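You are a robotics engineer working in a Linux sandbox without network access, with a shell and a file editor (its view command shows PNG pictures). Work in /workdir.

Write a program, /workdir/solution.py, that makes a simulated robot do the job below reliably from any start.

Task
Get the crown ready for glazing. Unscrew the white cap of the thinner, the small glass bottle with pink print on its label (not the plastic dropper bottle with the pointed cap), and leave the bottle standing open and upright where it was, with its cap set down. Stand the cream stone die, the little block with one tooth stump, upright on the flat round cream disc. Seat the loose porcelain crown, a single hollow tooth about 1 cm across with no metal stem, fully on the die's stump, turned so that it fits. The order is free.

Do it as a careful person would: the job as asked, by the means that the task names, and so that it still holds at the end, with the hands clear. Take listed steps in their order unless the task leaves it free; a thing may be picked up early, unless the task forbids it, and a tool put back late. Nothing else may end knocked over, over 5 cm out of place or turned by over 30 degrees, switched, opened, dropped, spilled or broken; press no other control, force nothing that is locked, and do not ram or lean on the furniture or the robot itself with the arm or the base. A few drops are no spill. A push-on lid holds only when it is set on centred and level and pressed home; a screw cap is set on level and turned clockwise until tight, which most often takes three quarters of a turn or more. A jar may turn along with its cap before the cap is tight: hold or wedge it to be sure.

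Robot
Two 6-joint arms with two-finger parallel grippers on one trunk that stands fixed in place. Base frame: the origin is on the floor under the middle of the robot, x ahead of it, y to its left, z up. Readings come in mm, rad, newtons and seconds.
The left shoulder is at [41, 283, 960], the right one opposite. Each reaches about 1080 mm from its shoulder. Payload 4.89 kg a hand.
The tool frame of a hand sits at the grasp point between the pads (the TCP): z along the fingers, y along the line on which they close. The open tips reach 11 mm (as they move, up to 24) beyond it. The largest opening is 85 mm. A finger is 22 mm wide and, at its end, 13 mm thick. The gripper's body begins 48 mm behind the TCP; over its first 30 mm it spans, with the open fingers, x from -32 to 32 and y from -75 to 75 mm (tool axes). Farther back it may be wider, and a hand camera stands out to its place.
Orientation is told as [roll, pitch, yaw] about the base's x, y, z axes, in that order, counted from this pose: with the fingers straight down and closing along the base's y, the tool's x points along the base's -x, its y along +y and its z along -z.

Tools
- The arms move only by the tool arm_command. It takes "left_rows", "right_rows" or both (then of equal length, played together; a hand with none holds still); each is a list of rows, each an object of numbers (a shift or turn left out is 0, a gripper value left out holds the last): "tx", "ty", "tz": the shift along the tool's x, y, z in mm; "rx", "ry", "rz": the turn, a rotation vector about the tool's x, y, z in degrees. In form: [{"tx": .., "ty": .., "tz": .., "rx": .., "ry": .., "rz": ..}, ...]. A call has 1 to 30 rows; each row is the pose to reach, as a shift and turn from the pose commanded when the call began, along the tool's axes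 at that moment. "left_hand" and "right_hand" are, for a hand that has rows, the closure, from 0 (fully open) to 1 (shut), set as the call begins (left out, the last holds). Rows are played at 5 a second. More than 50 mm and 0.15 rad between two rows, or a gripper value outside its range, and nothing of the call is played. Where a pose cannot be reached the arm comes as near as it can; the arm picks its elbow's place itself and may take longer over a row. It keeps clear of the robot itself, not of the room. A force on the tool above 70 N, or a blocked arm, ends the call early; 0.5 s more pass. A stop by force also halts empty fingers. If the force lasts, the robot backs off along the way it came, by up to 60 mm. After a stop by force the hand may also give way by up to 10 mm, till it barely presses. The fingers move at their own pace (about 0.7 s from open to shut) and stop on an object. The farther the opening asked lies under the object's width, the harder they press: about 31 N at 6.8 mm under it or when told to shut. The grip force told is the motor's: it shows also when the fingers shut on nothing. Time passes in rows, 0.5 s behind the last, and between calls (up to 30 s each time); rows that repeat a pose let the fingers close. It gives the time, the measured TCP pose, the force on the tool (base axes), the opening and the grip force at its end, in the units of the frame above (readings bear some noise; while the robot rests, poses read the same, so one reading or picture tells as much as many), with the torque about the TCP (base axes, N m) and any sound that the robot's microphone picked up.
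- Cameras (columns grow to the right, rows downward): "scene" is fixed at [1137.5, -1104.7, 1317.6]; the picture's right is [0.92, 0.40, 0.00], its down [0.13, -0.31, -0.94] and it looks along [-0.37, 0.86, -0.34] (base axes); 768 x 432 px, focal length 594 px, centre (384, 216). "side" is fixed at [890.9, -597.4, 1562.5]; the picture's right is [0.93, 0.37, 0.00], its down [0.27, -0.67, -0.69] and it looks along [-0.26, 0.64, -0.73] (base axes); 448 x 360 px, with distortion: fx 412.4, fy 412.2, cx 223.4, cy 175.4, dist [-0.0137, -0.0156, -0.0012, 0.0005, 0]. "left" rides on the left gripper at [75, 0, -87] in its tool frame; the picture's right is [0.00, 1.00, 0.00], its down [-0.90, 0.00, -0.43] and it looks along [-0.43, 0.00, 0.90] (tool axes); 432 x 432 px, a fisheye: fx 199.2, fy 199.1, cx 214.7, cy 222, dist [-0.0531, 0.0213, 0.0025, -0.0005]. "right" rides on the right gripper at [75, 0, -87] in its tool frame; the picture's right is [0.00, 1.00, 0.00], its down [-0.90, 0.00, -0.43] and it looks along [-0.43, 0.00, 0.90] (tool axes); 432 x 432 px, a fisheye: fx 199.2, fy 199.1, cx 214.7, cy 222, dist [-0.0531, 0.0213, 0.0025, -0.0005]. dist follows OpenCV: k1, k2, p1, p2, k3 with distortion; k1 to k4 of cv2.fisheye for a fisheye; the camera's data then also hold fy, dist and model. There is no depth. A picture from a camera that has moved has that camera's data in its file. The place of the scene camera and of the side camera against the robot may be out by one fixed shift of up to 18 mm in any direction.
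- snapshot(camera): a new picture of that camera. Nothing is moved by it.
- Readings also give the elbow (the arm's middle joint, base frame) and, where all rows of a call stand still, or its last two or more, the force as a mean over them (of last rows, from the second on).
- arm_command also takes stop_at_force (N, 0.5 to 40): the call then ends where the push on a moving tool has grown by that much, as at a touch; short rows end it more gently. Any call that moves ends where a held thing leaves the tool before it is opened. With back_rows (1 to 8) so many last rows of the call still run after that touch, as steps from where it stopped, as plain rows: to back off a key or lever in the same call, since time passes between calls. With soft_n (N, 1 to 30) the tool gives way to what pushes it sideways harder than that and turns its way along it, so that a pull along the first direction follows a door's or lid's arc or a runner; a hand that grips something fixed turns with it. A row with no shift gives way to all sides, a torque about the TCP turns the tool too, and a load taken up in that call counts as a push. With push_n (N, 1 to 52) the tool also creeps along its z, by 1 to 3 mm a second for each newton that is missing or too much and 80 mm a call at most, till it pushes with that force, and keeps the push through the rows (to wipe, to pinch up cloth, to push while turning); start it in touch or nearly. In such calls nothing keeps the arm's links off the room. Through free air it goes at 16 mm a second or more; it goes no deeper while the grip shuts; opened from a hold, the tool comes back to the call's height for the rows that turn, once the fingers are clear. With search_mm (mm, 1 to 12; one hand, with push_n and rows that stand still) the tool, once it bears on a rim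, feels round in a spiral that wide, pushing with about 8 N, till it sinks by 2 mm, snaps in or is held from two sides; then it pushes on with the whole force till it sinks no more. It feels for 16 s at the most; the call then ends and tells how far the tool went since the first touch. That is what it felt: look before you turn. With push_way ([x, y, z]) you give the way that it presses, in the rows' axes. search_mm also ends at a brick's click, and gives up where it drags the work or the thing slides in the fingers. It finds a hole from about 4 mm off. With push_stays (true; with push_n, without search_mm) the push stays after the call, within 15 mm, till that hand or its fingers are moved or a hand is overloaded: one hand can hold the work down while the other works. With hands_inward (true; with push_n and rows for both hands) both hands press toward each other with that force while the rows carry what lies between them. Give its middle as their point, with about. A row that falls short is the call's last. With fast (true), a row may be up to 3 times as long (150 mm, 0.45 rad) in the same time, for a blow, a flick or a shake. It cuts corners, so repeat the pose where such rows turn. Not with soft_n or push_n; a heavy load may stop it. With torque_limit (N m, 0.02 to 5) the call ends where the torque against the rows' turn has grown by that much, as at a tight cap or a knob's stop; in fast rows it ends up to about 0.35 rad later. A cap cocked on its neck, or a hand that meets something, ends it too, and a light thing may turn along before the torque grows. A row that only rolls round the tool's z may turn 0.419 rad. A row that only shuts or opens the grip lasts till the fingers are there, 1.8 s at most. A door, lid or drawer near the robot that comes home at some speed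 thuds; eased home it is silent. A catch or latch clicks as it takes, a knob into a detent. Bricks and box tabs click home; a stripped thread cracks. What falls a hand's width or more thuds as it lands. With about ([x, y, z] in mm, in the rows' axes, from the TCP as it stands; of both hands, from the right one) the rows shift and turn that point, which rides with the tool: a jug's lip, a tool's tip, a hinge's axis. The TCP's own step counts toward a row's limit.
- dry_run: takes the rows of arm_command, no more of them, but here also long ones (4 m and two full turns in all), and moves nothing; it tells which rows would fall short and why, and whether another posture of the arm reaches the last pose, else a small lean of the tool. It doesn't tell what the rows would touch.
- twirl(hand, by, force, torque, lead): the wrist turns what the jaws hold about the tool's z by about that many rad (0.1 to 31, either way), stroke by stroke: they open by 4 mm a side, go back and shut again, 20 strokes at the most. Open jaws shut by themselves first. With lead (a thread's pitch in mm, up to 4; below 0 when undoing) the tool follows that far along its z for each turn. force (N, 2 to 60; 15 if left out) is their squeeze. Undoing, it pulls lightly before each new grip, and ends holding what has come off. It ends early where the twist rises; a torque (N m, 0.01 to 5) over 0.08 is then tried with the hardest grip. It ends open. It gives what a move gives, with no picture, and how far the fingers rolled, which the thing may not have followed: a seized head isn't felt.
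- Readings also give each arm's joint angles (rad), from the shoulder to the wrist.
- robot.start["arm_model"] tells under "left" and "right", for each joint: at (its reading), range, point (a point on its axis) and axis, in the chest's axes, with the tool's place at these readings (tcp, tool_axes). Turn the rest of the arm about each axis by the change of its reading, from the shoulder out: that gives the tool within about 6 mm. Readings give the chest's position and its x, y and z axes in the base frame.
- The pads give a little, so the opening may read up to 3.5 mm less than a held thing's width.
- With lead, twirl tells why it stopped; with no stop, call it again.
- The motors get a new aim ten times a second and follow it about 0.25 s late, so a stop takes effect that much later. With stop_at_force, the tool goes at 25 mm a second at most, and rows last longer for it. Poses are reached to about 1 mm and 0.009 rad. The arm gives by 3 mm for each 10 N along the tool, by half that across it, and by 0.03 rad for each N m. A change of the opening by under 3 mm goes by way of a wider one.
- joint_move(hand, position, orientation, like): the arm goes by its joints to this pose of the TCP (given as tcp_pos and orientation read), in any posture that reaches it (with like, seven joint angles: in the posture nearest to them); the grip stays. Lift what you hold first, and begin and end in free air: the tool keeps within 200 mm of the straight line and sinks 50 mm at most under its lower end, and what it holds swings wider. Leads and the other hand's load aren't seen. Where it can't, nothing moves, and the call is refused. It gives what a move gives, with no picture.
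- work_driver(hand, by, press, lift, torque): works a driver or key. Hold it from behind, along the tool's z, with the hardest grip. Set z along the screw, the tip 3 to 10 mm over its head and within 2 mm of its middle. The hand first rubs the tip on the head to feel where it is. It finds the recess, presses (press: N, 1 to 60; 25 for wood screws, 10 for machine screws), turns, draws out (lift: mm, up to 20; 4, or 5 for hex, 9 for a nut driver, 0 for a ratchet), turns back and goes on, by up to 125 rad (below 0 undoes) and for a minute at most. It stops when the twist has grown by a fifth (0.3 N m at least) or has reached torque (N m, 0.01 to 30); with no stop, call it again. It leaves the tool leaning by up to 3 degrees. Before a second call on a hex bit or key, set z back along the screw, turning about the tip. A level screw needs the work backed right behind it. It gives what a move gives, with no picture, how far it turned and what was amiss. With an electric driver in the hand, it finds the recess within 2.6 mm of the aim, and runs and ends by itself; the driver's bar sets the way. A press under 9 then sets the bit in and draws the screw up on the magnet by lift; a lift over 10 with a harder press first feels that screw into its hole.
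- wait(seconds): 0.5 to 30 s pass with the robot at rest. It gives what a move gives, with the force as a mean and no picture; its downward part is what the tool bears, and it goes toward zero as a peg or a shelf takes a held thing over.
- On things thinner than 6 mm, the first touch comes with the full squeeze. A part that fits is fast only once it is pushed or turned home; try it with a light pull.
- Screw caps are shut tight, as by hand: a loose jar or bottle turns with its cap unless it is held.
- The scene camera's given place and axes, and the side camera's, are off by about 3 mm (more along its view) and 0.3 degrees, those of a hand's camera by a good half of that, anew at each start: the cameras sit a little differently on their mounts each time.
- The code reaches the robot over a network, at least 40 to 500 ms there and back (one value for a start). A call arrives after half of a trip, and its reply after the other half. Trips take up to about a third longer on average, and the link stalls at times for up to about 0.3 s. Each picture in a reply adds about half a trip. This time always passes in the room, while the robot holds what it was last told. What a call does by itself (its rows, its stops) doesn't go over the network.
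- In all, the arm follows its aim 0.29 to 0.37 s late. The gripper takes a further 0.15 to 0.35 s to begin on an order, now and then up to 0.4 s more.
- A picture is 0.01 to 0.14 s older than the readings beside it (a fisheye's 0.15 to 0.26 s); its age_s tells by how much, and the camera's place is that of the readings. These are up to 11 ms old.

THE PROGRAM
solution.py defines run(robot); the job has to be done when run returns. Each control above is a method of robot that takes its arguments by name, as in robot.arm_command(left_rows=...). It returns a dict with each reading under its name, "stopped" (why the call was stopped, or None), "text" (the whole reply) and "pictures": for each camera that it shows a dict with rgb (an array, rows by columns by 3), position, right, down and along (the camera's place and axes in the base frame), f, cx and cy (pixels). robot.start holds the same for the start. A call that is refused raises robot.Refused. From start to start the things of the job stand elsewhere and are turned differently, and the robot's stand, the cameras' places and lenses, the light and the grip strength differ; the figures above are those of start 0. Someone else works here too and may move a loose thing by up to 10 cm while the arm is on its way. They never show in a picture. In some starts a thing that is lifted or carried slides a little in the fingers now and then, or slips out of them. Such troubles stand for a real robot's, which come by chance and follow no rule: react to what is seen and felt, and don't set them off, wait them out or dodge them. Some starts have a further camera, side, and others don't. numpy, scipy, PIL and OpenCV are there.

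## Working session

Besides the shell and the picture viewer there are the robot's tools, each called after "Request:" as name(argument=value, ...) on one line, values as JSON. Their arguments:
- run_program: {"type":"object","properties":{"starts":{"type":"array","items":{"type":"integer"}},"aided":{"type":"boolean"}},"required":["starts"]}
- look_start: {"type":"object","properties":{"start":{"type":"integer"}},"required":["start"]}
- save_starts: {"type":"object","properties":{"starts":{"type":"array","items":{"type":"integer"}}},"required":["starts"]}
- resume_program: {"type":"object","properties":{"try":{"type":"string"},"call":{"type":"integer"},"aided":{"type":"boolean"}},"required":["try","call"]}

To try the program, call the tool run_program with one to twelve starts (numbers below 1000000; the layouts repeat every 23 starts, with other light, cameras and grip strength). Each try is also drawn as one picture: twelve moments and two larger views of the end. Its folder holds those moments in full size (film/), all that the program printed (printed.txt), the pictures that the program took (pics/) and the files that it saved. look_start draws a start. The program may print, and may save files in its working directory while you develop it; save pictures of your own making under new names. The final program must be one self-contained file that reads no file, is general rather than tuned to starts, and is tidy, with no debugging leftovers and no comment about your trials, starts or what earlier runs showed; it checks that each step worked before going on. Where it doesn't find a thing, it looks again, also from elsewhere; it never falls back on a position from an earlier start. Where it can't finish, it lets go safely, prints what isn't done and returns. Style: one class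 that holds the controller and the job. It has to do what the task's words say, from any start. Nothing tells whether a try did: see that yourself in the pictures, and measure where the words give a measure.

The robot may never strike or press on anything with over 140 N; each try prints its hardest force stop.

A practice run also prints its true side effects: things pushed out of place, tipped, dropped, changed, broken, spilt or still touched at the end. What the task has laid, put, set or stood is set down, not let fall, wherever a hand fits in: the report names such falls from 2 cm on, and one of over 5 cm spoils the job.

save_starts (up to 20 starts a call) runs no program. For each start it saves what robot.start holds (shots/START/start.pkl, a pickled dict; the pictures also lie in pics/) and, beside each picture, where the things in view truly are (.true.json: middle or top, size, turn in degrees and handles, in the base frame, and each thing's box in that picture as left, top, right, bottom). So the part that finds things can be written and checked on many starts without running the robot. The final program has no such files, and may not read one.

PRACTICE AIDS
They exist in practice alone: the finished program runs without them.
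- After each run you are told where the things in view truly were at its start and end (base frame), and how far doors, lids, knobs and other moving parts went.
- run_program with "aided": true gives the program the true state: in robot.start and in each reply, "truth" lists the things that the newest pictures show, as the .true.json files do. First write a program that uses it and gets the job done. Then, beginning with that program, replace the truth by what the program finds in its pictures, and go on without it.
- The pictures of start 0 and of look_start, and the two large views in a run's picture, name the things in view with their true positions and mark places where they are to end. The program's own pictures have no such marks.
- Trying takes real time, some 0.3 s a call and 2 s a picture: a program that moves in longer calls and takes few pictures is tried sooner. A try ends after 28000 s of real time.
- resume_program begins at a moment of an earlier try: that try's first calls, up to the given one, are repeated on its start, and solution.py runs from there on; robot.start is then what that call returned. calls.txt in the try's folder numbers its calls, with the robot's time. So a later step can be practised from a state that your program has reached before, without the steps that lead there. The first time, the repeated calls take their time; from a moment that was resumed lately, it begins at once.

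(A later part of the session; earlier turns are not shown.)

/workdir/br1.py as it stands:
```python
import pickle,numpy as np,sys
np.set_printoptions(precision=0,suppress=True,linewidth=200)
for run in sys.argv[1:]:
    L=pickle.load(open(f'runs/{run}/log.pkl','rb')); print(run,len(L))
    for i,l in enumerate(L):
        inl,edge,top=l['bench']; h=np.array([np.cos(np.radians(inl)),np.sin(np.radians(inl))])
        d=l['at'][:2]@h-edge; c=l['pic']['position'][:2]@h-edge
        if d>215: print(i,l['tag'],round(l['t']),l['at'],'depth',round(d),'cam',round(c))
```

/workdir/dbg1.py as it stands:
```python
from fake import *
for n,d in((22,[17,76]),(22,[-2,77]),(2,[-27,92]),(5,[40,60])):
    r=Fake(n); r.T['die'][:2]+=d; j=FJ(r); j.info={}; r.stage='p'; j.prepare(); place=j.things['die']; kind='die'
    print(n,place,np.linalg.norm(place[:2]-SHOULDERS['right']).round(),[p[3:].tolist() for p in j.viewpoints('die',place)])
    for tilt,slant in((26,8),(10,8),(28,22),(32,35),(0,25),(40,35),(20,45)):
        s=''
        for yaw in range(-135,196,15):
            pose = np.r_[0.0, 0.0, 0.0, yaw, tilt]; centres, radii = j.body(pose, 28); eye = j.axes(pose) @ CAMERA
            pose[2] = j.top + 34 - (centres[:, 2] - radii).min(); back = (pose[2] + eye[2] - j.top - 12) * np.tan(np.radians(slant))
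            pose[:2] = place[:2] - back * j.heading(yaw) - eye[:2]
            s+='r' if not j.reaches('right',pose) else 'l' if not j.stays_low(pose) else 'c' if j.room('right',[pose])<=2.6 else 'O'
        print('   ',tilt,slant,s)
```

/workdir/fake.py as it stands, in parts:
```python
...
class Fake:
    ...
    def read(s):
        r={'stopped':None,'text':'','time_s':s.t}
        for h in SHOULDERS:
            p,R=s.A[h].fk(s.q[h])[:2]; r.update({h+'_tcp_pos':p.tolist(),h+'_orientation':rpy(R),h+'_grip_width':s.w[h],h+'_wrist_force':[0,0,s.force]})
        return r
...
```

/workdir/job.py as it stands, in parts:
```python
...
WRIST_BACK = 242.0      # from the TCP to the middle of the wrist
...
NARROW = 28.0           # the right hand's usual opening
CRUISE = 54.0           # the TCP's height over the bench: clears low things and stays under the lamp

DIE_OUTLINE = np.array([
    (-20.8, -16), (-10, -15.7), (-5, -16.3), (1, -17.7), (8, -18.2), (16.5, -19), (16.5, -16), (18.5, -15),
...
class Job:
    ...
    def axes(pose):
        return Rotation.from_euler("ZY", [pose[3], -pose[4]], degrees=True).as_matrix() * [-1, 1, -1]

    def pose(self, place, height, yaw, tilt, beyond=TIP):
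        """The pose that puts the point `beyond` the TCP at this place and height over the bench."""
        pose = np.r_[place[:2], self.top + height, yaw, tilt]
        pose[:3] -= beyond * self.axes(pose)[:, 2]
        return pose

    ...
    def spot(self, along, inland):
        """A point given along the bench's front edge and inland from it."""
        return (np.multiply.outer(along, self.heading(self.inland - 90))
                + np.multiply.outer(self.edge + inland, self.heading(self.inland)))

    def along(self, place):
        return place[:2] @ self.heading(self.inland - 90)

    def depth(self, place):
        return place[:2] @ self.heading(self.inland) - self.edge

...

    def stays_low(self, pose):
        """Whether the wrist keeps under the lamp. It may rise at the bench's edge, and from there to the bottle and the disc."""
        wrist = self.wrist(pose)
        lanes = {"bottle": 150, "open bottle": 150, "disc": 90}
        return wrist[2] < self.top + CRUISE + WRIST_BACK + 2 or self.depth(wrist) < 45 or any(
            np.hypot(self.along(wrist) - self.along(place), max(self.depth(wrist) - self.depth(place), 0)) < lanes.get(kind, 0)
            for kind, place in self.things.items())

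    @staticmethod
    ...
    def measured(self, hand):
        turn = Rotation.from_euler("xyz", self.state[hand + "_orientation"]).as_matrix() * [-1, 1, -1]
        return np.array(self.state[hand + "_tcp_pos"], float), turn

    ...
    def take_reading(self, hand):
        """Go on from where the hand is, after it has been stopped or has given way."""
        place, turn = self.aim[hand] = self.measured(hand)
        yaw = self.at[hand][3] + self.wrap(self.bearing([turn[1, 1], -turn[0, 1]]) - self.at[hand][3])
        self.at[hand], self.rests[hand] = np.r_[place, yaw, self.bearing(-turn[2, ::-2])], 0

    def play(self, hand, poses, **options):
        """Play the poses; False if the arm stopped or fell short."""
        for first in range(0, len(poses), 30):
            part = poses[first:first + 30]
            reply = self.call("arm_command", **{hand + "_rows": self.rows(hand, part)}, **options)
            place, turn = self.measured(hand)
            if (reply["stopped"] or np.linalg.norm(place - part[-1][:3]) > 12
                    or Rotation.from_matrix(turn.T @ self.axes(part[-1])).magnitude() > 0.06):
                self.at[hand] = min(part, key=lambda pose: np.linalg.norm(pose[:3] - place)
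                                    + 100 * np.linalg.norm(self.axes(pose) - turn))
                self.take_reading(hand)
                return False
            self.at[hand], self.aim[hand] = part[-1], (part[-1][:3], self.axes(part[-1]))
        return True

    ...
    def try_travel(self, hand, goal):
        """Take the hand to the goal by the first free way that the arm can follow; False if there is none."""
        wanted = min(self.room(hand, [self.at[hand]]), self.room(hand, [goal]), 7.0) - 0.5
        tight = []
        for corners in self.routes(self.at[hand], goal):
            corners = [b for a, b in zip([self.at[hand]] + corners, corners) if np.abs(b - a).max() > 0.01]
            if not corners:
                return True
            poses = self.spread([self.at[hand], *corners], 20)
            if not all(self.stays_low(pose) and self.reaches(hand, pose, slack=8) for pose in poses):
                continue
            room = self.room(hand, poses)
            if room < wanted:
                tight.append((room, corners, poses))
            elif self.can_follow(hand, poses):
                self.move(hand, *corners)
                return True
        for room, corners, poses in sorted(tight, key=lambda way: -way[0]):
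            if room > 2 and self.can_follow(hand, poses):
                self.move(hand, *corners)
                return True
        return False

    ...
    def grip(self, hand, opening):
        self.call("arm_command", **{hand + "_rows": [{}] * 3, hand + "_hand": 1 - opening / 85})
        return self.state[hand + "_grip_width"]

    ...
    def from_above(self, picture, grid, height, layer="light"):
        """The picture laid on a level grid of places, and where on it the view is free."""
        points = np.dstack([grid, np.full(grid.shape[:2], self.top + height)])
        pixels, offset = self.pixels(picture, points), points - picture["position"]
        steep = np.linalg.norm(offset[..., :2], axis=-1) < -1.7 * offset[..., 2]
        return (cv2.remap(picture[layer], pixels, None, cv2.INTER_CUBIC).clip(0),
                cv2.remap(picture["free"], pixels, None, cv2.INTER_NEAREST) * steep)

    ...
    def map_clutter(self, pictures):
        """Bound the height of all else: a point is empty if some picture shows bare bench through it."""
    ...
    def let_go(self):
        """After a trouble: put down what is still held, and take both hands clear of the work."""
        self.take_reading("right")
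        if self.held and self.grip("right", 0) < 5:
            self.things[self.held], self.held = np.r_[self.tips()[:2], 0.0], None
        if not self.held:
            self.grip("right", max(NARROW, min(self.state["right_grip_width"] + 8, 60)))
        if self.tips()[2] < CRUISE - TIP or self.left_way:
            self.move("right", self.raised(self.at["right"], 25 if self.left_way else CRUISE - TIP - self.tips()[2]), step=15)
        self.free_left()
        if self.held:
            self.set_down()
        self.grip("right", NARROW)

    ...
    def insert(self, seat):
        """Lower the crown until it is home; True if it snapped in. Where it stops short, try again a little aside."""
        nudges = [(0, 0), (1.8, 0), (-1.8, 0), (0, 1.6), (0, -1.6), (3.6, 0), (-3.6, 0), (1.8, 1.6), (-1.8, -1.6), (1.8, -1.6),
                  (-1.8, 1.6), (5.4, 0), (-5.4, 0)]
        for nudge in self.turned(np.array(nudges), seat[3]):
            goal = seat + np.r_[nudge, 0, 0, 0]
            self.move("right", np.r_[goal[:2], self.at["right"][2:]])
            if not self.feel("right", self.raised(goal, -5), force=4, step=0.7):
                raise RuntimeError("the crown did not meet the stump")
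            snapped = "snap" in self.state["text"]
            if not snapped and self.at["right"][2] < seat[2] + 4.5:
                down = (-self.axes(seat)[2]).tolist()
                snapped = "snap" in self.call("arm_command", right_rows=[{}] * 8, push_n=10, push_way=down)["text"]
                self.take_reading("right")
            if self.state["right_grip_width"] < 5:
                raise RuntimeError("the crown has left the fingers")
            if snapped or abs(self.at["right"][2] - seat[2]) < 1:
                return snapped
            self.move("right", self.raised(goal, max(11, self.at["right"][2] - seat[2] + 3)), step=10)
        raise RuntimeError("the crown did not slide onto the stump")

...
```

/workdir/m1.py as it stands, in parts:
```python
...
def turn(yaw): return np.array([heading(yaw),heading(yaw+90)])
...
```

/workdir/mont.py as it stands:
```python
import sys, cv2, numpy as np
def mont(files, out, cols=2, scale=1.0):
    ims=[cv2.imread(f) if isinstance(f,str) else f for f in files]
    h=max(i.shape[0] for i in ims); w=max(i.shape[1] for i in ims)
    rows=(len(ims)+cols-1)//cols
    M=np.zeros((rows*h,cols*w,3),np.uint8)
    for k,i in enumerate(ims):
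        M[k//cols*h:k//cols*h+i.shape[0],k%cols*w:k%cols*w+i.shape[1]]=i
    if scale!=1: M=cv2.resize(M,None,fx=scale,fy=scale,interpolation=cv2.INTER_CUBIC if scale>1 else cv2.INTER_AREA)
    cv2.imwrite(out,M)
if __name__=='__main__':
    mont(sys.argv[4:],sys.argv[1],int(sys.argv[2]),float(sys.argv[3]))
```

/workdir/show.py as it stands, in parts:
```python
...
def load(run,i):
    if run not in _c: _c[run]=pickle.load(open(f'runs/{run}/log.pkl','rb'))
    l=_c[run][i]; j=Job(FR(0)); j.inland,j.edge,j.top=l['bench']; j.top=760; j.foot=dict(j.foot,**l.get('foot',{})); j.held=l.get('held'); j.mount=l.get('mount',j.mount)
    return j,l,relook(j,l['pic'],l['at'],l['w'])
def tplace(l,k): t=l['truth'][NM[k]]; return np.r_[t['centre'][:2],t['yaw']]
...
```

```bash
cd /workdir; cat > cl1.py <<'EOF'
import sys,pickle,numpy as np,cv2
from show import *
run=sys.argv[1]
ps=[load(run,i)[2] for i in range(8)]; j,l,_=load(run,0)
for k in('die','disc','bottle','crown'): j.things[k]=tplace(load(run,9)[1],k)
j.map_clutter(ps)
grid=j.spot(*np.meshgrid(np.arange(0,1100,1.0),np.arange(450,-20,-1.0)))
best=np.zeros(grid.shape[:2]); im=np.zeros((*grid.shape[:2],3),np.uint8)
for p in ps:
    rgb,free=j.from_above(p,grid,10,'rgb'); w=(free>0)/(1+np.linalg.norm(grid-p['position'][:2],axis=-1)); im[w>best]=rgb[w>best]; best=np.maximum(best,w)
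im=im[...,::-1].copy(); im2=im.copy()
for x,y,r,h in j.clutter:
    q=np.r_[x,y]; col={14:(0,255,0),28:(0,255,255),45:(0,128,255),70:(0,0,255),100:(255,0,255),160:(255,0,0)}[int(h)]
    cv2.circle(im2,(int(j.along(q)),int(450-j.depth(q))),2,col,-1)
cv2.imwrite('v/a.png',np.r_[im,im2])
EOF
python cl1.py 023_start107
```

```text
(no output)
```

View /workdir/v/a.png

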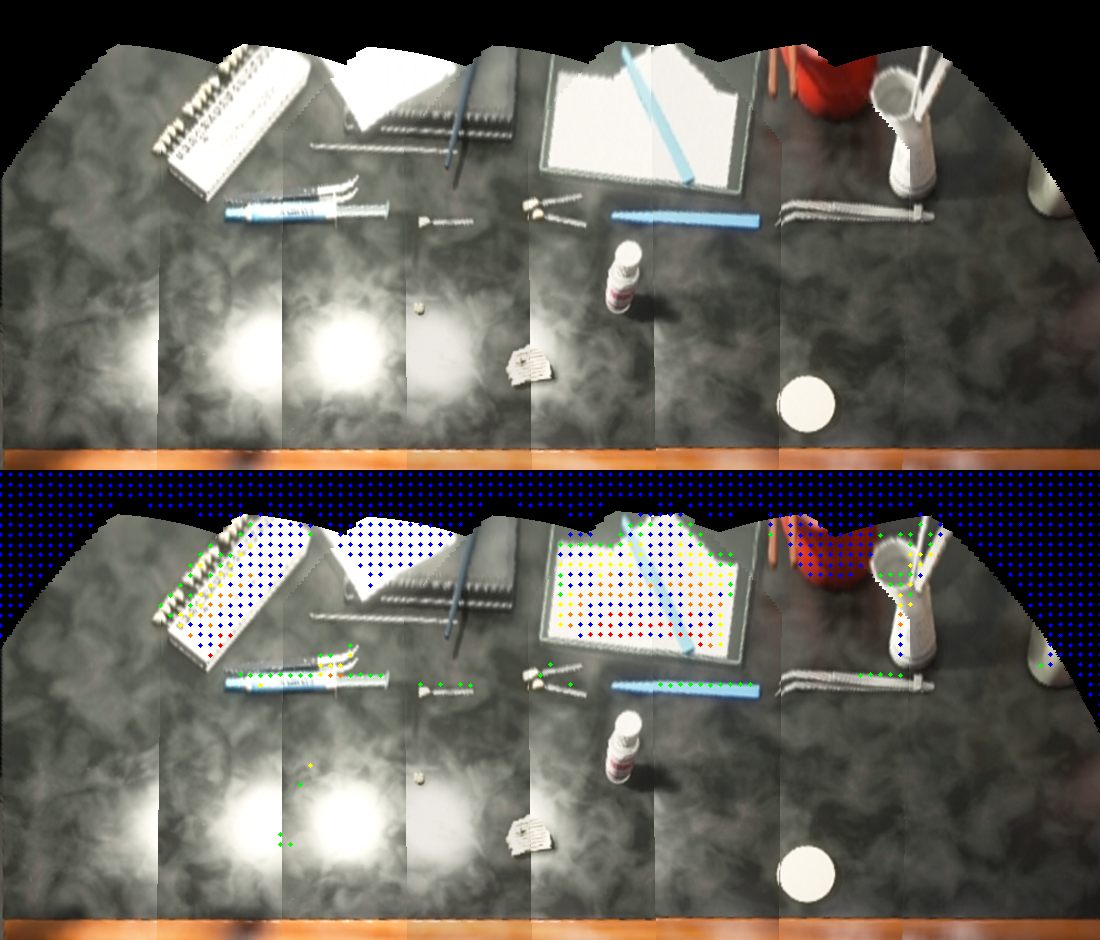

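```bash
cd /workdir; python br1.py $(ls runs | grep -E "^0(19|22)") | grep depth | awk '{print $(NF-2), $2, $3}' | sort -n | tail -5
python - <<'EOF'
s=open('job.py').read()
def rep(a,b,n=1):
    global s
    assert s.count(a)==n,(a,s.count(a))
    s=s.replace(a,b)
rep('''CRUISE = 54.0           # the TCP's height over the bench: clears low things and stays under the lamp
''','''CRUISE = 54.0           # the TCP's height over the bench: clears low things and stays under the lamp
WORK_DEPTH = 258.0      # how far in from the bench's edge a hand goes: dark tools at the back are hard to see
''')
rep('''    def stays_low(self, pose):
        """Whether the wrist keeps under the lamp. It may rise at the bench's edge, and from there to the bottle and the disc."""
        wrist = self.wrist(pose)
        lanes = {"bottle": 150, "open bottle": 150, "disc": 90}
        return wrist[2] < self.top + CRUISE + WRIST_BACK + 2 or self.depth(wrist) < 45 or any(
            np.hypot(self.along(wrist) - self.along(place), max(self.depth(wrist) - self.depth(place), 0)) < lanes.get(kind, 0)
            for kind, place in self.things.items())
''','''    def in_bounds(self, pose):
        """Whether the hand keeps to the front of the bench and under the lamp.
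        The wrist may rise at the bench's edge, and in lanes from there to the bottle and the disc."""
        wrist = self.wrist(pose)
        lanes = {"bottle": 150, "open bottle": 150, "disc": 90}
        may_rise = self.depth(wrist) < 45 or any(
            np.hypot(self.along(wrist) - self.along(place), max(self.depth(wrist) - self.depth(place), 0)) < lanes.get(kind, 0)
            for kind, place in self.things.items())
        return self.depth(pose) < WORK_DEPTH and (may_rise or wrist[2] < self.top + CRUISE + WRIST_BACK + 2)
''')
rep('self.stays_low(','self.in_bounds(',2)
rep('''            place, turn = self.measured(hand)
            if (reply["stopped"] or np.linalg.norm(place - part[-1][:3]) > 12
''','''            place, turn = self.measured(hand)
            if hand == "right" and self.held and reply["right_grip_width"] < 5:
                self.at[hand] = part[len(part) // 2]
                raise RuntimeError(f"the {self.held} has left the fingers")
            if (reply["stopped"] or np.linalg.norm(place - part[-1][:3]) > 12
''')
rep('''            if self.state["right_grip_width"] < 5:
                raise RuntimeError("the crown has left the fingers")
''','')
rep('''        if not self.held:
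            self.grip("right", max(NARROW, min(self.state["right_grip_width"] + 8, 60)))
''','''        if not self.held and self.state["right_grip_width"] > 5:
            self.grip("right", max(NARROW, min(self.state["right_grip_width"] + 8, 60)))
''')
open('job.py','w').write(s)
EOF
grep -n "stays_low" *.py; sed -n '/def play/,/def move/p' job.py
```

```text
240 inspect crown
241 inspect crown
242 inspect crown
242 inspect crown
282 inspect die
dbg1.py:11:            s+='r' if not j.reaches('right',pose) else 'l' if not j.stays_low(pose) else 'c' if j.room('right',[pose])<=2.6 else 'O'
fake.py:74:            print('   from',s.at[hand],'to',goal,sys._getframe(1).f_code.co_name,'held',s.held,'rooms',s.room(hand,[s.at[hand]]),s.room(hand,[goal]),'low',s.stays_low(s.at[hand]),s.stays_low(goal),s.things)
job_v1.py:143:    def stays_low(self, pose):
job_v1.py:239:            room = self.room(hand, poses) if all(self.stays_low(pose) for pose in poses) else -np.inf
job_v1.py:576:                if self.reaches("right", pose) and self.stays_low(pose) and room > 2.6:
job_v2.py:154:    def stays_low(self, pose):
job_v2.py:251:            if not all(self.stays_low(pose) and self.reaches(hand, pose, slack=8) for pose in poses):
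job_v2.py:595:                if self.reaches("right", pose) and self.stays_low(pose) and room > 2.6:
sol_dev.py:143:    def stays_low(self, pose):
sol_dev.py:239:            room = self.room(hand, poses) if all(self.stays_low(pose) for pose in poses) else -np.inf
sol_dev.py:579:                if self.reaches("right", pose) and self.stays_low(pose) and room > 2.6:
solution.py:154:    def stays_low(self, pose):
solution.py:251:            if not all(self.stays_low(pose) and self.reaches(hand, pose, slack=8) for pose in poses):
solution.py:595:                if self.reaches("right", pose) and self.stays_low(pose) and room > 2.6:
    def play(self, hand, poses, **options):
        """Play the poses; False if the arm stopped or fell short."""
        for first in range(0, len(poses), 30):
            part = poses[first:first + 30]
            reply = self.call("arm_command", **{hand + "_rows": self.rows(hand, part)}, **options)
            place, turn = self.measured(hand)
            if hand == "right" and self.held and reply["right_grip_width"] < 5:
                self.at[hand] = part[len(part) // 2]
                raise RuntimeError(f"the {self.held} has left the fingers")
            if (reply["stopped"] or np.linalg.norm(place - part[-1][:3]) > 12
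                    or Rotation.from_matrix(turn.T @ self.axes(part[-1])).magnitude() > 0.06):
                self.at[hand] = min(part, key=lambda pose: np.linalg.norm(pose[:3] - place)
                                    + 100 * np.linalg.norm(self.axes(pose) - turn))
                self.take_reading(hand)
                return False
            self.at[hand], self.aim[hand] = part[-1], (part[-1][:3], self.axes(part[-1]))
        return True

    def move(self, hand, *corners, step=40.0, **options):
```

```bash
cd /workdir; python - <<'EOF'
s=open('job.py').read()
a=s.index('            if hand == "right" and self.held and reply["right_grip_width"] < 5:')
b=s.index('                self.take_reading(hand)\n                return False')
s=s[:a]+'''            self.at[hand] = min(part, key=lambda pose: np.linalg.norm(pose[:3] - place)
                                + 100 * np.linalg.norm(self.axes(pose) - turn))
            if hand == "right" and self.held and reply["right_grip_width"] < 5:
                raise RuntimeError(f"the {self.held} has left the fingers")
            if (reply["stopped"] or np.linalg.norm(place - part[-1][:3]) > 12
                    or Rotation.from_matrix(turn.T @ self.axes(part[-1])).magnitude() > 0.06):
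'''+s[b:]
open('job.py','w').write(s)
EOF
sed -i 's/stays_low/in_bounds/g' fake.py dbg1.py; cat fz.py; sed -n 1,200p fake.py
```

```text
from fake import *
import io,contextlib
seed=int(sys.argv[1]); kind=sys.argv[2]; rng=np.random.default_rng(seed); bad=0; N=int(sys.argv[3]); lamp=[]
for _ in range(N):
    while True:
        n=int(rng.choice(eval(sys.argv[4]))); r=Fake(n); d=Job.heading(rng.uniform(0,360))*rng.uniform(40,100); p=r.T[kind][:2]+d
        depth=p.sum()*.7071-376.5-r.off[:2].sum()*.7071; R=SHAPES[kind]['radius']
        C=C0+np.r_[r.off,0]
        if R-10<depth<215 and (np.linalg.norm(C[:,:2]-p,axis=1)).min()>R+8 and all(np.linalg.norm(q[:2]-p)>R+SHAPES[k]['radius']+12 for k,q in r.T.items() if k!=kind): break
    o=io.StringIO()
    with contextlib.redirect_stdout(o):
        try: trial(n,(kind,d.round()),int(sys.argv[5]))
        except Exception as e: print('FAIL crash',repr(e))
    t=o.getvalue().replace('np.float64',''); import re
    m=re.findall(r"'(left|right)': \((-?\d+), '(\w+)', (\[.*?\])",t); low=[x for x in m if int(x[1])<18]
    if 'FAIL' in t or 'SHORT' in t or 'NOT' in t or low:
        bad+=1; print(n,kind,d.round(),'at',p.round(),'depth',round(depth),'gaps',{k:round(np.linalg.norm(q[:2]-p)) for k,q in r.T.items() if k!=kind},[l.strip()[:110] for l in t.split('\n') if 'FAIL' in l or 'SHORT' in l or 'from' in l],low,flush=True)
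print(kind,'bad',bad,'of',N)
# kinematic stand-in for the robot, to check plans offline
import sys,pickle,time,numpy as np
import job; from job import *
from lib import Arm,lampclear,rpy
from edge1 import truth
from scipy.spatial.transform import Rotation as Rot
np.set_printoptions(precision=1,suppress=True,linewidth=170)
class Fake:
    class Refused(Exception): pass
    def __init__(s,n):
        s.start=pickle.load(open(f'shots/{n}/start.pkl','rb')); T=truth(n); b=np.array(T['thinner bottle']['centre'][:2]); s.off=np.r_[b-[813,-63],0]
        s.T={'bottle':np.r_[b,0],'crown':np.r_[np.array([665,71])+s.off[:2],-45],'die':np.r_[T['stone die']['centre'][:2],T['stone die']['yaw']],'disc':np.r_[T['flat firing disc']['centre'][:2],0]}
        s.A={h:Arm(s.start,h) for h in SHOULDERS}; s.q={h:np.array(s.start[h+'_joint angles'])[Arm.J] for h in SHOULDERS}
        s.w={'left':85,'right':85}; s.lamp={'left':(999,),'right':(999,)}; s.t=0; s.calls=0; s.pics=0; s.widths=[]; s.force=0; s.arms=(999,)
    def read(s):
        r={'stopped':None,'text':'','time_s':s.t}
        for h in SHOULDERS:
            p,R=s.A[h].fk(s.q[h])[:2]; r.update({h+'_tcp_pos':p.tolist(),h+'_orientation':rpy(R),h+'_grip_width':s.w[h],h+'_wrist_force':[0,0,s.force]})
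        return r
    def follow(s,h,rows,check):
        q=s.q[h]; p,R=s.A[h].fk(q)[:2]; last=(p,R)
        for r in rows:
            g=(p+R@[r.get(k,0) for k in('tx','ty','tz')],R@Rot.from_rotvec([r.get(k,0) for k in('rx','ry','rz')],degrees=True).as_matrix())
            if check: assert np.linalg.norm(g[0]-last[0])<=50 and Rot.from_matrix(last[1].T@g[1]).magnitude()<=.15,(r,'row too long')
            last=g; q,e=s.A[h].ik(*g,q)
            if e>1: return q,False
            if check:
                c=lampclear(s.A[h].caps(q),s.off); s.lamp[h]=min(s.lamp[h],(round(c),s.stage,g[0].round().tolist()))
                o='left' if h=='right' else 'right'
                P=[np.concatenate([np.c_[np.linspace(a,b,8),np.full(8,r)] for a,b,r in s.A[k].caps(qq)]) for k,qq in((h,q),(o,s.q[o]))]
                s.arms=min(s.arms,(round((np.linalg.norm(P[0][:,None,:3]-P[1][None,:,:3],axis=2)-P[0][:,None,3]-P[1][None,:,3]).min()),s.stage))
        return q,True
    def dry_run(s,**a):
        h='left' if 'left_rows' in a else 'right'; s.calls+=1; assert len(a[h+'_rows'])<=30
        return {'text':'every row is in reach' if s.follow(h,a[h+'_rows'],False)[1] else 'short'}
    def arm_command(s,**a):
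        h='left' if 'left_rows' in a else 'right'; assert len(a[h+'_rows'])<=30
        s.q[h],ok=s.follow(h,a[h+'_rows'],True); s.t+=len(a[h+'_rows'])*.2+.7; s.calls+=1
        if not ok: print('   SHORT',h,s.stage)
        if h+'_hand' in a: s.w[h]=85*(1-a[h+'_hand'])
        return s.read()
    def wait(s,seconds): s.t+=seconds; s.calls+=1; return s.read()
C0=pickle.load(open('clutter0.pkl','rb'))
class FJ(Job):
    def find_edge(s,p): s.inland,s.edge,s.top=45,376.5+s.robot.off[:2].sum()*.7071,760; return True
    def touch_bench(s,p): s.move('right',s.pose(s.spot(s.along(s.at['right']),-13),63,-45,0),right_hand=1-NARROW/85)
    def look(s,hand='right'): s.robot.pics+=1; s.settle(hand); return None
    def blobs(s,p,k,n): return [s.robot.T[k].copy()]*n
    def recognise(s,p,k): return s.robot.T[k].copy()
    def map_clutter(s,p): s.clutter=C0+np.r_[s.robot.off,0]
    def match(s,p,k,g,*a,**kw): return (g if k=='cap' else s.robot.T[k.replace('open ','')]).copy(),1.2,.3
    def lever(s,*a): return np.zeros((2,6))
    def feel(s,hand,goal,force=3.,step=1.5):
        c=sys._getframe(1).f_code.co_name; back={'set_down':7,'check_crown':5,'insert':4.9,'stand_die':7}.get(c,0)
        super().feel(hand,s.raised(goal,back),force,step); return back>0
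    def grip(s,h,o):
        super().grip(h,o)
        if o==0:
            f=sys._getframe(1); s.robot.w[h]=s.state[h+'_grip_width']={'pick':f.f_locals.get('width'),'hold_bottle':24.5,'unscrew':18.5}.get(f.f_code.co_name,0)
            if f.f_code.co_name=='unscrew': s.n=getattr(s,'n',0)+1; s.robot.force=-6*(s.n<3); s.info['cap']=(f.f_locals['tilt'],int(f.f_locals['yaws'][0]),int(f.f_locals['yaws'][-1]),int(s.at['left'][3]))
            if f.f_code.co_name=='pick': s.info[f.f_locals['kind']]=s.at['right'][3:].round().tolist()
        return s.state[h+'_grip_width']
    def set_down(s):
        k=s.held; y=s.at['right'][3]; super().set_down()
        if k=='die': s.robot.T[k]=np.r_[s.things[k][:2],s.wrap(s.robot.T[k][2]+s.at['right'][3]-y)]; s.info['shift']=s.things[k].round().tolist()
    def move(s,hand,*c,**k):
        if hasattr(s,'info') and s.things:
            r=s.room(hand,s.spread([s.at[hand],*c],10)); f=sys._getframe(1).f_code.co_name
            if r<3 and f=='travel': print('   tight',hand,s.robot.stage,sys._getframe(2).f_code.co_name,round(r,1))
        super().move(hand,*c,**k)
    def travel(s,hand,goal):
        try: super().travel(hand,goal)
        except RuntimeError:
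            print('   from',s.at[hand],'to',goal,sys._getframe(1).f_code.co_name,'held',s.held,'rooms',s.room(hand,[s.at[hand]]),s.room(hand,[goal]),'low',s.in_bounds(s.at[hand]),s.in_bounds(goal),s.things)
            raise
def trial(n,shift=None,stages=6):
    r=Fake(n)
    if shift: r.T[shift[0]][:2]+=shift[1]
    j=FJ(r); j.info={}; t0=time.time()
    try:
        for r.stage in ('prepare','seat_crown','stand_die','open_thinner','lay_cap','check_bottle')[:stages]: getattr(j,r.stage)()
    except RuntimeError as e: print('   FAIL',r.stage,e)
    if stages==6 and 'open bottle' not in j.done: print('   NOT DONE')
    print(n,shift or '',j.info,'lamp',r.lamp,'arms',r.arms,'t',round(r.t),'calls',r.calls,'pics',r.pics,'cpu',round(time.time()-t0))
if __name__=='__main__':
    for n in sys.argv[1:]: trial(int(n))
```

```bash
cd /workdir; sed -i 's/self.held and reply\["right_grip_width"\] < 5/self.held and self.state["right_grip_width"] < 5/' job.py; sed -i "s/^KINDS=.*/KINDS=['die']/" inj.py; cat job.py dev.py inj.py > solution.py; python -c "import solution"; (timeout 1500 python -u fz.py 1 die 80 'range(23)' 3 > fz_die.txt 2>&1 &) ; (timeout 1500 python -u fz.py 2 crown 50 'range(23)' 2 > fz_crown.txt 2>&1 &) ; sleep 1
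```

```text
(no output)
```

Request:
run_program(starts=[106,107,110], aided=true)

```text
start 106: the program ran to its end; ended at 332 s after 210 calls; force stops 0; side effects: none; picture: runs/024_start106/film.png
truly, at the start (base frame, mm): thinner bottle middle [849.0, -28.0, 792.0], turned -45.0 degrees; stone die middle [635.0, -6.0, 773.0], turned -32.0 degrees; flat firing disc middle [730.0, -106.0, 764.0], turned -14.0 degrees; lamp head middle [695.0, 186.0, 1257.0], turned to -0.0 degrees (shut 0.0, open 35.0); lamp button middle [712.0, 147.0, 1302.0], slid to -0.0 (shut 0.0, open 3.0); lower lamp arm middle [565.0, 549.0, 1046.0], turned to -0.0 degrees (shut 0.0, open 25.0); syringe cap middle [636.0, 303.0, 767.0], turned 137.0 degrees; glaze syringe middle [673.0, 268.0, 767.0], turned 137.0 degrees; ceramic-tipped tweezers leaf middle [688.0, 281.0, 767.0], turned to 4.5 degrees (shut 0.0, open 4.0); ceramic-tipped tweezers middle [693.0, 281.0, 761.0], turned -45.0 degrees; syringe plunger middle [730.0, 214.0, 767.0], slid to -0.0 (shut 0.0, open 45.0); shade tab middle [634.0, 382.0, 767.0], turned 6.0 degrees; porcelain crown middle [700.0, 106.0, 765.0], turned -45.0 degrees; shade tab middle [643.0, 384.0, 767.0], turned 6.0 degrees; shade tab middle [652.0, 386.0, 767.0], turned 6.0 degrees; shade tab middle [662.0, 385.0, 767.0], turned 6.0 degrees
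truly, at the end (base frame, mm): thinner bottle middle [849.0, -28.0, 792.0], turned -45.0 degrees; stone die middle [704.0, -68.0, 781.0], turned -53.0 degrees; flat firing disc middle [705.0, -68.0, 764.0], turned -24.0 degrees; porcelain crown middle [702.0, -59.0, 791.0], turned -54.0 degrees; lid middle [849.0, -28.0, 820.0], turned -45.0 degrees; shade tab middle [866.0, 74.0, 762.0], turned 33.0 degrees; shade tab middle [876.0, 91.0, 762.0], turned 55.0 degrees; shade tab middle [784.0, 152.0, 762.0], turned 46.0 degrees; blue spatula middle [954.0, -15.0, 762.0], turned 132.0 degrees; syringe plunger middle [730.0, 214.0, 767.0], slid to -0.0 (shut 0.0, open 45.0); lower lamp arm middle [565.0, 549.0, 1046.0], turned to -0.0 degrees (shut 0.0, open 25.0); paper tissue middle [981.0, 74.0, 768.0]; blue spatula middle [999.0, 73.0, 771.0], turned 71.0 degrees; thin glaze brush middle [792.0, 248.0, 762.0], turned -47.0 degrees; glaze syringe middle [673.0, 268.0, 767.0], turned 137.0 degrees; stain brush middle [887.0, 220.0, 783.0], turned 31.0 degrees
truly, parts that move: lamp head turns from 0 (shut) to 35 (open) degrees: -0 at the start, -0 to -0 on the way, -0 at the end; lamp button slides from 0 (shut) to 3 (open) mm: -0 at the start, -0 to -0 on the way, -0 at the end; lower lamp arm turns from 0 (shut) to 25 (open) degrees: -0 at the start, -0 to -0 on the way, -0 at the end; ceramic-tipped tweezers leaf turns from 0 (shut) to 4 (open) degrees: 4.5 at the start, 4.5 to 4.5 on the way, 4.5 at the end; syringe plunger slides from 0 (shut) to 45 (open) mm: -0 at the start, -0 to -0 on the way, -0 at the end; lamp swivel turns from 0 (shut) to 100 (open) degrees: -0 at the start, -0 to -0 on the way, -0 at the end; locking tweezers leaf turns from 0 (shut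) to 4 (open) degrees: 4.5 at the start, 4.5 to 4.5 on the way, 4.5 at the end; powder jar lid turns from 0 (shut) to 170 (open) degrees: 128 at the start, 128 to 128 on the way, 128 at the end
stand_die: the die did not come to stand on the disc

start 107: the program ran to its end; ended at 460 s after 279 calls; force stops 0; side effects: none; picture: runs/024_start107/film.png
truly, at the start (base frame, mm): thinner bottle middle [813.0, -64.0, 792.0], turned -45.0 degrees; stone die middle [703.0, -48.0, 773.0], turned -31.0 degrees; flat firing disc middle [867.0, -270.0, 764.0], turned -47.0 degrees; lamp head middle [660.0, 151.0, 1257.0], turned to -0.0 degrees (shut 0.0, open 35.0); glaze syringe middle [638.0, 233.0, 767.0], turned 137.0 degrees; syringe cap middle [601.0, 268.0, 767.0], turned 137.0 degrees; ceramic-tipped tweezers leaf middle [652.0, 246.0, 767.0], turned to 4.5 degrees (shut 0.0, open 4.0); porcelain crown middle [665.0, 71.0, 765.0], turned -45.0 degrees; ceramic-tipped tweezers middle [658.0, 245.0, 761.0], turned -45.0 degrees; syringe plunger middle [695.0, 179.0, 767.0], slid to -0.0 (shut 0.0, open 45.0); lid middle [813.0, -64.0, 820.0], turned -45.0 degrees; shade tab middle [599.0, 346.0, 767.0], turned 5.0 degrees; shade tab middle [749.0, 116.0, 762.0], turned 46.0 degrees; shade tab middle [608.0, 348.0, 767.0], turned 5.0 degrees; lower lamp arm middle [530.0, 513.0, 1046.0], turned to -0.0 degrees (shut 0.0, open 25.0); shade guide middle [671.0, 332.0, 766.0], turned 5.0 degrees
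truly, at the end (base frame, mm): thinner bottle middle [813.0, -64.0, 792.0], turned -45.0 degrees; stone die middle [897.0, -309.0, 781.0], turned -73.0 degrees; flat firing disc middle [898.0, -309.0, 764.0], turned -26.0 degrees; porcelain crown middle [898.0, -300.0, 791.0], turned -74.0 degrees; locking tweezers leaf middle [1041.0, -167.0, 768.0], turned to 4.5 degrees (shut 0.0, open 4.0); locking tweezers middle [1037.0, -168.0, 761.0], turned 134.0 degrees; tweezers slide lock middle [1083.0, -210.0, 765.0], slid to 0.0 (shut 0.0, open 80.0); powder jar lid middle [1118.0, -216.0, 840.0], turned to 128.0 degrees (shut 0.0, open 170.0); porcelain powder jar middle [1107.0, -180.0, 790.0], turned -115.0 degrees; lower lamp arm middle [530.0, 513.0, 1046.0], turned to -0.0 degrees (shut 0.0, open 25.0); powder spoon middle [1118.0, -188.0, 819.0], turned -36.0 degrees; lid middle [813.0, -64.0, 820.0], turned -45.0 degrees; blue spatula middle [918.0, -51.0, 762.0], turned 132.0 degrees; plaster tub middle [1206.0, -291.0, 825.0], turned -45.0 degrees; orange lid middle [1209.0, -294.0, 889.0], turned -45.0 degrees; stirring stick middle [1088.0, -42.0, 819.0], turned 47.0 degrees
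truly, parts that move: lamp head turns from 0 (shut) to 35 (open) degrees: -0 at the start, -0 to -0 on the way, -0 at the end; ceramic-tipped tweezers leaf turns from 0 (shut) to 4 (open) degrees: 4.5 at the start, 4.5 to 4.5 on the way, 4.5 at the end; syringe plunger slides from 0 (shut) to 45 (open) mm: -0 at the start, -0 to -0 on the way, -0 at the end; lower lamp arm turns from 0 (shut) to 25 (open) degrees: -0 at the start, -0 to -0 on the way, -0 at the end; lamp swivel turns from 0 (shut) to 100 (open) degrees: -0 at the start, -0 to -0 on the way, -0 at the end; powder jar lid turns from 0 (shut) to 170 (open) degrees: 128 at the start, 128 to 128 on the way, 128 at the end; locking tweezers leaf turns from 0 (shut) to 4 (open) degrees: 4.5 at the start, 4.5 to 4.5 on the way, 4.5 at the end; tweezers slide lock slides from 0 (shut) to 80 (open) mm: 0 at the start, 0 to 0 on the way, 0 at the end
stand_die: the die did not come to stand on the disc

start 110: the program ran to its end; ended at 410 s after 246 calls; force stops 0; side effects: none; picture: runs/024_start110/film.png
truly, at the start (base frame, mm): thinner bottle middle [778.0, -28.0, 792.0], turned -45.0 degrees; stone die middle [661.0, -66.0, 773.0], turned -127.0 degrees; flat firing disc middle [812.0, -198.0, 764.0], turned -80.0 degrees; lamp head middle [624.0, 186.0, 1257.0], turned to -0.0 degrees (shut 0.0, open 35.0); syringe cap middle [566.0, 303.0, 767.0], turned 137.0 degrees; glaze syringe middle [603.0, 268.0, 767.0], turned 137.0 degrees; porcelain crown middle [629.0, 106.0, 765.0], turned -45.0 degrees; ceramic-tipped tweezers leaf middle [617.0, 281.0, 767.0], turned to 4.5 degrees (shut 0.0, open 4.0); ceramic-tipped tweezers middle [623.0, 280.0, 761.0], turned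 -45.0 degrees; syringe plunger middle [660.0, 214.0, 767.0], slid to -0.0 (shut 0.0, open 45.0); shade tab middle [713.0, 152.0, 762.0], turned 46.0 degrees; shade guide middle [636.0, 367.0, 766.0], turned 5.0 degrees; lower lamp arm middle [495.0, 548.0, 1046.0], turned to -0.0 degrees (shut 0.0, open 25.0); lid middle [778.0, -28.0, 820.0], turned -45.0 degrees; thin glaze brush middle [721.0, 247.0, 762.0], turned -47.0 degrees; mixing paper middle [767.0, 297.0, 780.0]
truly, at the end (base frame, mm): thinner bottle middle [778.0, -28.0, 792.0], turned -45.0 degrees; stone die middle [786.0, -235.0, 781.0], turned -154.0 degrees; flat firing disc middle [786.0, -236.0, 764.0], turned -61.0 degrees; porcelain crown middle [795.0, -235.0, 791.0], turned -156.0 degrees; lid middle [778.0, -28.0, 820.0], turned -45.0 degrees; locking tweezers leaf middle [1006.0, -132.0, 768.0], turned to 4.5 degrees (shut 0.0, open 4.0); lower lamp arm middle [495.0, 548.0, 1046.0], turned to -0.0 degrees (shut 0.0, open 25.0); blue spatula middle [883.0, -15.0, 762.0], turned 132.0 degrees; locking tweezers middle [1001.0, -133.0, 761.0], turned 134.0 degrees; tweezers slide lock middle [1048.0, -175.0, 765.0], slid to 0.0 (shut 0.0, open 80.0); porcelain powder jar middle [1072.0, -144.0, 790.0], turned -115.0 degrees; lamp swivel middle [518.0, 555.0, 813.0], turned to -0.0 degrees (shut 0.0, open 100.0); shade tab middle [795.0, 73.0, 762.0], turned 33.0 degrees; blue spatula middle [928.0, 73.0, 771.0], turned 71.0 degrees; paper tissue middle [910.0, 73.0, 768.0]; shade tab middle [805.0, 90.0, 762.0], turned 55.0 degrees
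truly, parts that move: lamp head turns from 0 (shut) to 35 (open) degrees: -0 at the start, -0 to -0 on the way, -0 at the end; ceramic-tipped tweezers leaf turns from 0 (shut) to 4 (open) degrees: 4.5 at the start, 4.5 to 4.5 on the way, 4.5 at the end; syringe plunger slides from 0 (shut) to 45 (open) mm: -0 at the start, -0 to -0 on the way, -0 at the end; lower lamp arm turns from 0 (shut) to 25 (open) degrees: -0 at the start, -0 to -0 on the way, -0 at the end; lamp swivel turns from 0 (shut) to 100 (open) degrees: -0 at the start, -0 to -0 on the way, -0 at the end; locking tweezers leaf turns from 0 (shut) to 4 (open) degrees: 4.5 at the start, 4.5 to 4.5 on the way, 4.5 at the end; powder jar lid turns from 0 (shut) to 170 (open) degrees: 128 at the start, 128 to 128 on the way, 128 at the end; tweezers slide lock slides from 0 (shut) to 80 (open) mm: 0 at the start, 0 to 0 on the way, 0 at the end
stand_die: the die did not come to stand on the disc
```

```bash
cd /workdir; for n in 106 107 110; do echo "## $n"; awk '/== stand_die/{f=1} f' runs/024_start$n/dev.txt | grep -vE "^[0-9]+   m " | cut -c1-190 | head -24; done; cat fz_die.txt fz_crown.txt | cut -c1-330
```

```text
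## 106
141 == stand_die
145 glance disc [ 0.5 -0.9]
150 glance die [ 0.7 -1.4  0.3]
163 feel pick False off goal [-0.7 -0.6  0.2] F [0.5, 0.3, -0.1]
165 grip right 37.6 [637.2  -7.9 786.5 -38.7   0. ]
166   moved stone die [634.0, -8.0, 773.0] -> [634.0, -8.0, 791.0] -32.0 0 held die tips [636.4  -9.   21.2]
166   moved porcelain crown [629.0, 0.0, 783.0] -> [628.0, 0.0, 801.0] -33.0 0 held die tips [636.4  -9.   21.2]
169   moved stone die [634.0, -8.0, 791.0] -> [769.0, -148.0, 790.0] -38.0 0 held die tips [ 771.3 -148.7   20.4]
169   moved porcelain crown [628.0, 0.0, 801.0] -> [764.0, -139.0, 800.0] -39.0 0 held die tips [ 771.3 -148.7   20.4]
170 glance disc [ 0.7 -0.4]
175   moved stone die [768.0, -147.0, 790.0] -> [769.0, -150.0, 773.0] -36.0 0 held die tips [ 771.2 -148.6   20.4]
175   moved porcelain crown [764.0, -139.0, 800.0] -> [765.0, -142.0, 783.0] -36.0 0 held die tips [ 771.2 -148.6   20.4]
175 DROPPED die at [ 771.2 -148.6   20.4] 9.8 []
176   moved stone die [769.0, -150.0, 773.0] -> [731.0, -110.0, 778.0] -31.0 0 held die tips [ 732.4 -108.8   25.2]
176   moved flat firing disc [730.0, -106.0, 764.0] -> [706.0, -71.0, 764.0] -25.0 0 held die tips [ 732.4 -108.8   25.2]
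176   moved porcelain crown [765.0, -142.0, 783.0] -> [725.0, -103.0, 788.0] -32.0 0 held die tips [ 732.4 -108.8   25.2]
180   moved stone die [731.0, -111.0, 777.0] -> [731.0, -109.0, 773.0] -31.0 0 held die tips [ 732.4 -107.2   20.3]
180   moved porcelain crown [726.0, -103.0, 787.0] -> [725.0, -101.0, 783.0] -32.0 0 held die tips [ 732.4 -107.2   20.3]
180 feel stand_die True off goal [ 0.2 -0.3 16.8] F [0.8, 1.4, 0.5]
180 == let go
181 grip right 9.8 [ 732.4 -107.3  804.3  -40.1    0. ]
182   moved stone die [731.0, -108.0, 773.0] -> [730.0, -108.0, 782.0] -31.0 0 held die tips [ 731.9 -105.7   29.8]
182   moved porcelain crown [726.0, -101.0, 783.0] -> [725.0, -100.0, 792.0] -32.0 0 held die tips [ 731.9 -105.7   29.8]
184   moved stone die [730.0, -108.0, 782.0] -> [817.0, -148.0, 773.0] -31.0 0 held die tips [ 818.9 -146.6   20.2]
## 107
268 == stand_die
274 glance disc [ 0.6 -0. ]
282 glance die [ 0.7 -0.7 -0.3]
293 feel pick False off goal [-1.   0.   0.2] F [-0.7, 0.7, 0.2]
295 grip right 37.2 [ 735.1 -106.2  786.5  141.7    0. ]
296   moved stone die [732.0, -106.0, 773.0] -> [732.0, -107.0, 792.0] -32.0 0 held die tips [ 734.5 -107.    22.5]
296   moved porcelain crown [727.0, -98.0, 783.0] -> [727.0, -99.0, 802.0] -33.0 0 held die tips [ 734.5 -107.    22.5]
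298   moved stone die [732.0, -107.0, 792.0] -> [836.0, -219.0, 789.0] -54.0 0 held die tips [ 838.5 -220.2   19.8]
298   moved porcelain crown [727.0, -99.0, 802.0] -> [834.0, -210.0, 800.0] -55.0 0 held die tips [ 838.5 -220.2   19.8]
300 glance disc [ 0.1 -0. ]
304   moved stone die [836.0, -219.0, 789.0] -> [836.0, -222.0, 773.0] -55.0 0 held die tips [ 838.4 -219.7   19.9]
304   moved porcelain crown [834.0, -210.0, 800.0] -> [834.0, -213.0, 783.0] -56.0 0 held die tips [ 838.4 -219.7   19.9]
304 DROPPED die at [ 838.4 -219.7   19.9] 9.8 []
305   moved stone die [836.0, -222.0, 773.0] -> [865.0, -274.0, 778.0] -55.0 0 held die tips [ 867.6 -271.5   24.9]
305   moved flat firing disc [867.0, -270.0, 764.0] -> [897.0, -309.0, 764.0] -26.0 0 held die tips [ 867.6 -271.5   24.9]
305   moved porcelain crown [834.0, -213.0, 783.0] -> [864.0, -265.0, 788.0] -56.0 0 held die tips [ 867.6 -271.5   24.9]
309   moved stone die [865.0, -274.0, 777.0] -> [866.0, -274.0, 773.0] -55.0 0 held die tips [ 868.  -270.8   19.7]
309   moved porcelain crown [864.0, -265.0, 788.0] -> [864.0, -264.0, 783.0] -56.0 0 held die tips [ 868.  -270.8   19.7]
309 feel stand_die True off goal [-0.2  0.3 16.2] F [-0.3, -0.3, 1.0]
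309 == let go
311 grip right 9.8 [ 868.  -270.8  803.7  119.9   -0.1]
312   moved stone die [866.0, -274.0, 773.0] -> [865.0, -273.0, 783.0] -55.0 0 held die tips [ 867.2 -270.2   30. ]
312   moved porcelain crown [864.0, -264.0, 783.0] -> [864.0, -264.0, 793.0] -56.0 0 held die tips [ 867.2 -270.2   30. ]
313   moved stone die [865.0, -273.0, 783.0] -> [827.0, -185.0, 773.0] -55.0 0 held die tips [ 829.5 -182.7   19.8]
## 110
213 == stand_die
218 glance disc [-0.6  0.2]
222 glance die [-0.7 -0.  -0.4]
234 feel pick False off goal [-0.1  0.6  0.1] F [1.2, 0.1, -0.8]
236 grip right 37.0 [658.7 -65.4 786.3  48.6   0. ]
237   moved stone die [659.0, -62.0, 773.0] -> [659.0, -62.0, 793.0] -125.0 0 held die tips [658.4 -64.8  22.7]
237   moved porcelain crown [667.0, -58.0, 783.0] -> [667.0, -58.0, 803.0] -127.0 0 held die tips [658.4 -64.8  22.7]
240   moved stone die [659.0, -62.0, 793.0] -> [852.0, -155.0, 790.0] -129.0 1 held die tips [ 851.5 -157.5   19.8]
240   moved porcelain crown [667.0, -58.0, 803.0] -> [861.0, -151.0, 800.0] -131.0 1 held die tips [ 851.5 -157.5   19.8]
241 glance disc [-0.4  0.4]
245   moved stone die [852.0, -155.0, 790.0] -> [850.0, -155.0, 773.0] -128.0 0 held die tips [ 851.5 -157.4   20. ]
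245   moved porcelain crown [861.0, -151.0, 800.0] -> [858.0, -151.0, 783.0] -130.0 0 held die tips [ 851.5 -157.4   20. ]
245 DROPPED die at [ 851.5 -157.4   20. ] 10.1 []
247   moved stone die [850.0, -155.0, 773.0] -> [809.0, -196.0, 777.0] -133.0 1 held die tips [ 810.1 -199.1   24.7]
247   moved flat firing disc [812.0, -198.0, 764.0] -> [786.0, -236.0, 764.0] -61.0 0 held die tips [ 810.1 -199.1   24.7]
247   moved porcelain crown [858.0, -151.0, 783.0] -> [818.0, -193.0, 788.0] -135.0 1 held die tips [ 810.1 -199.1   24.7]
250   moved stone die [809.0, -196.0, 777.0] -> [810.0, -196.0, 773.0] -133.0 0 held die tips [ 810.8 -198.2   20.1]
250   moved porcelain crown [818.0, -193.0, 787.0] -> [818.0, -192.0, 783.0] -135.0 1 held die tips [ 810.8 -198.2   20.1]
250 feel stand_die True off goal [ 0.1  0.6 16.6] F [0.1, -0.3, 0.6]
250 == let go
251 grip right 10.1 [ 810.9 -198.3  803.9   40.1    0. ]
252   moved stone die [810.0, -196.0, 773.0] -> [810.0, -196.0, 782.0] -133.0 0 held die tips [ 810.8 -198.6   29.8]
252   moved porcelain crown [818.0, -192.0, 783.0] -> [818.0, -192.0, 793.0] -135.0 0 held die tips [ 810.8 -198.6   29.8]
254   moved stone die [810.0, -196.0, 782.0] -> [888.0, -287.0, 773.0] -133.0 0 held die tips [ 889.1 -289.6   19.8]
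22 crown [60. 19.] at [761. 195.] depth 200 gaps {'bottle': 176, 'die': 197, 'disc': 394} ['FAIL seat_crown the crown cannot be brought to the stump'] []
22 crown [-2. 77.] at [699. 253.] depth 197 gaps {'bottle': 259, 'die': 118, 'disc': 470} ['FAIL seat_crown the crown cannot be brought to the stump'] []
crown bad 2 of 50
```

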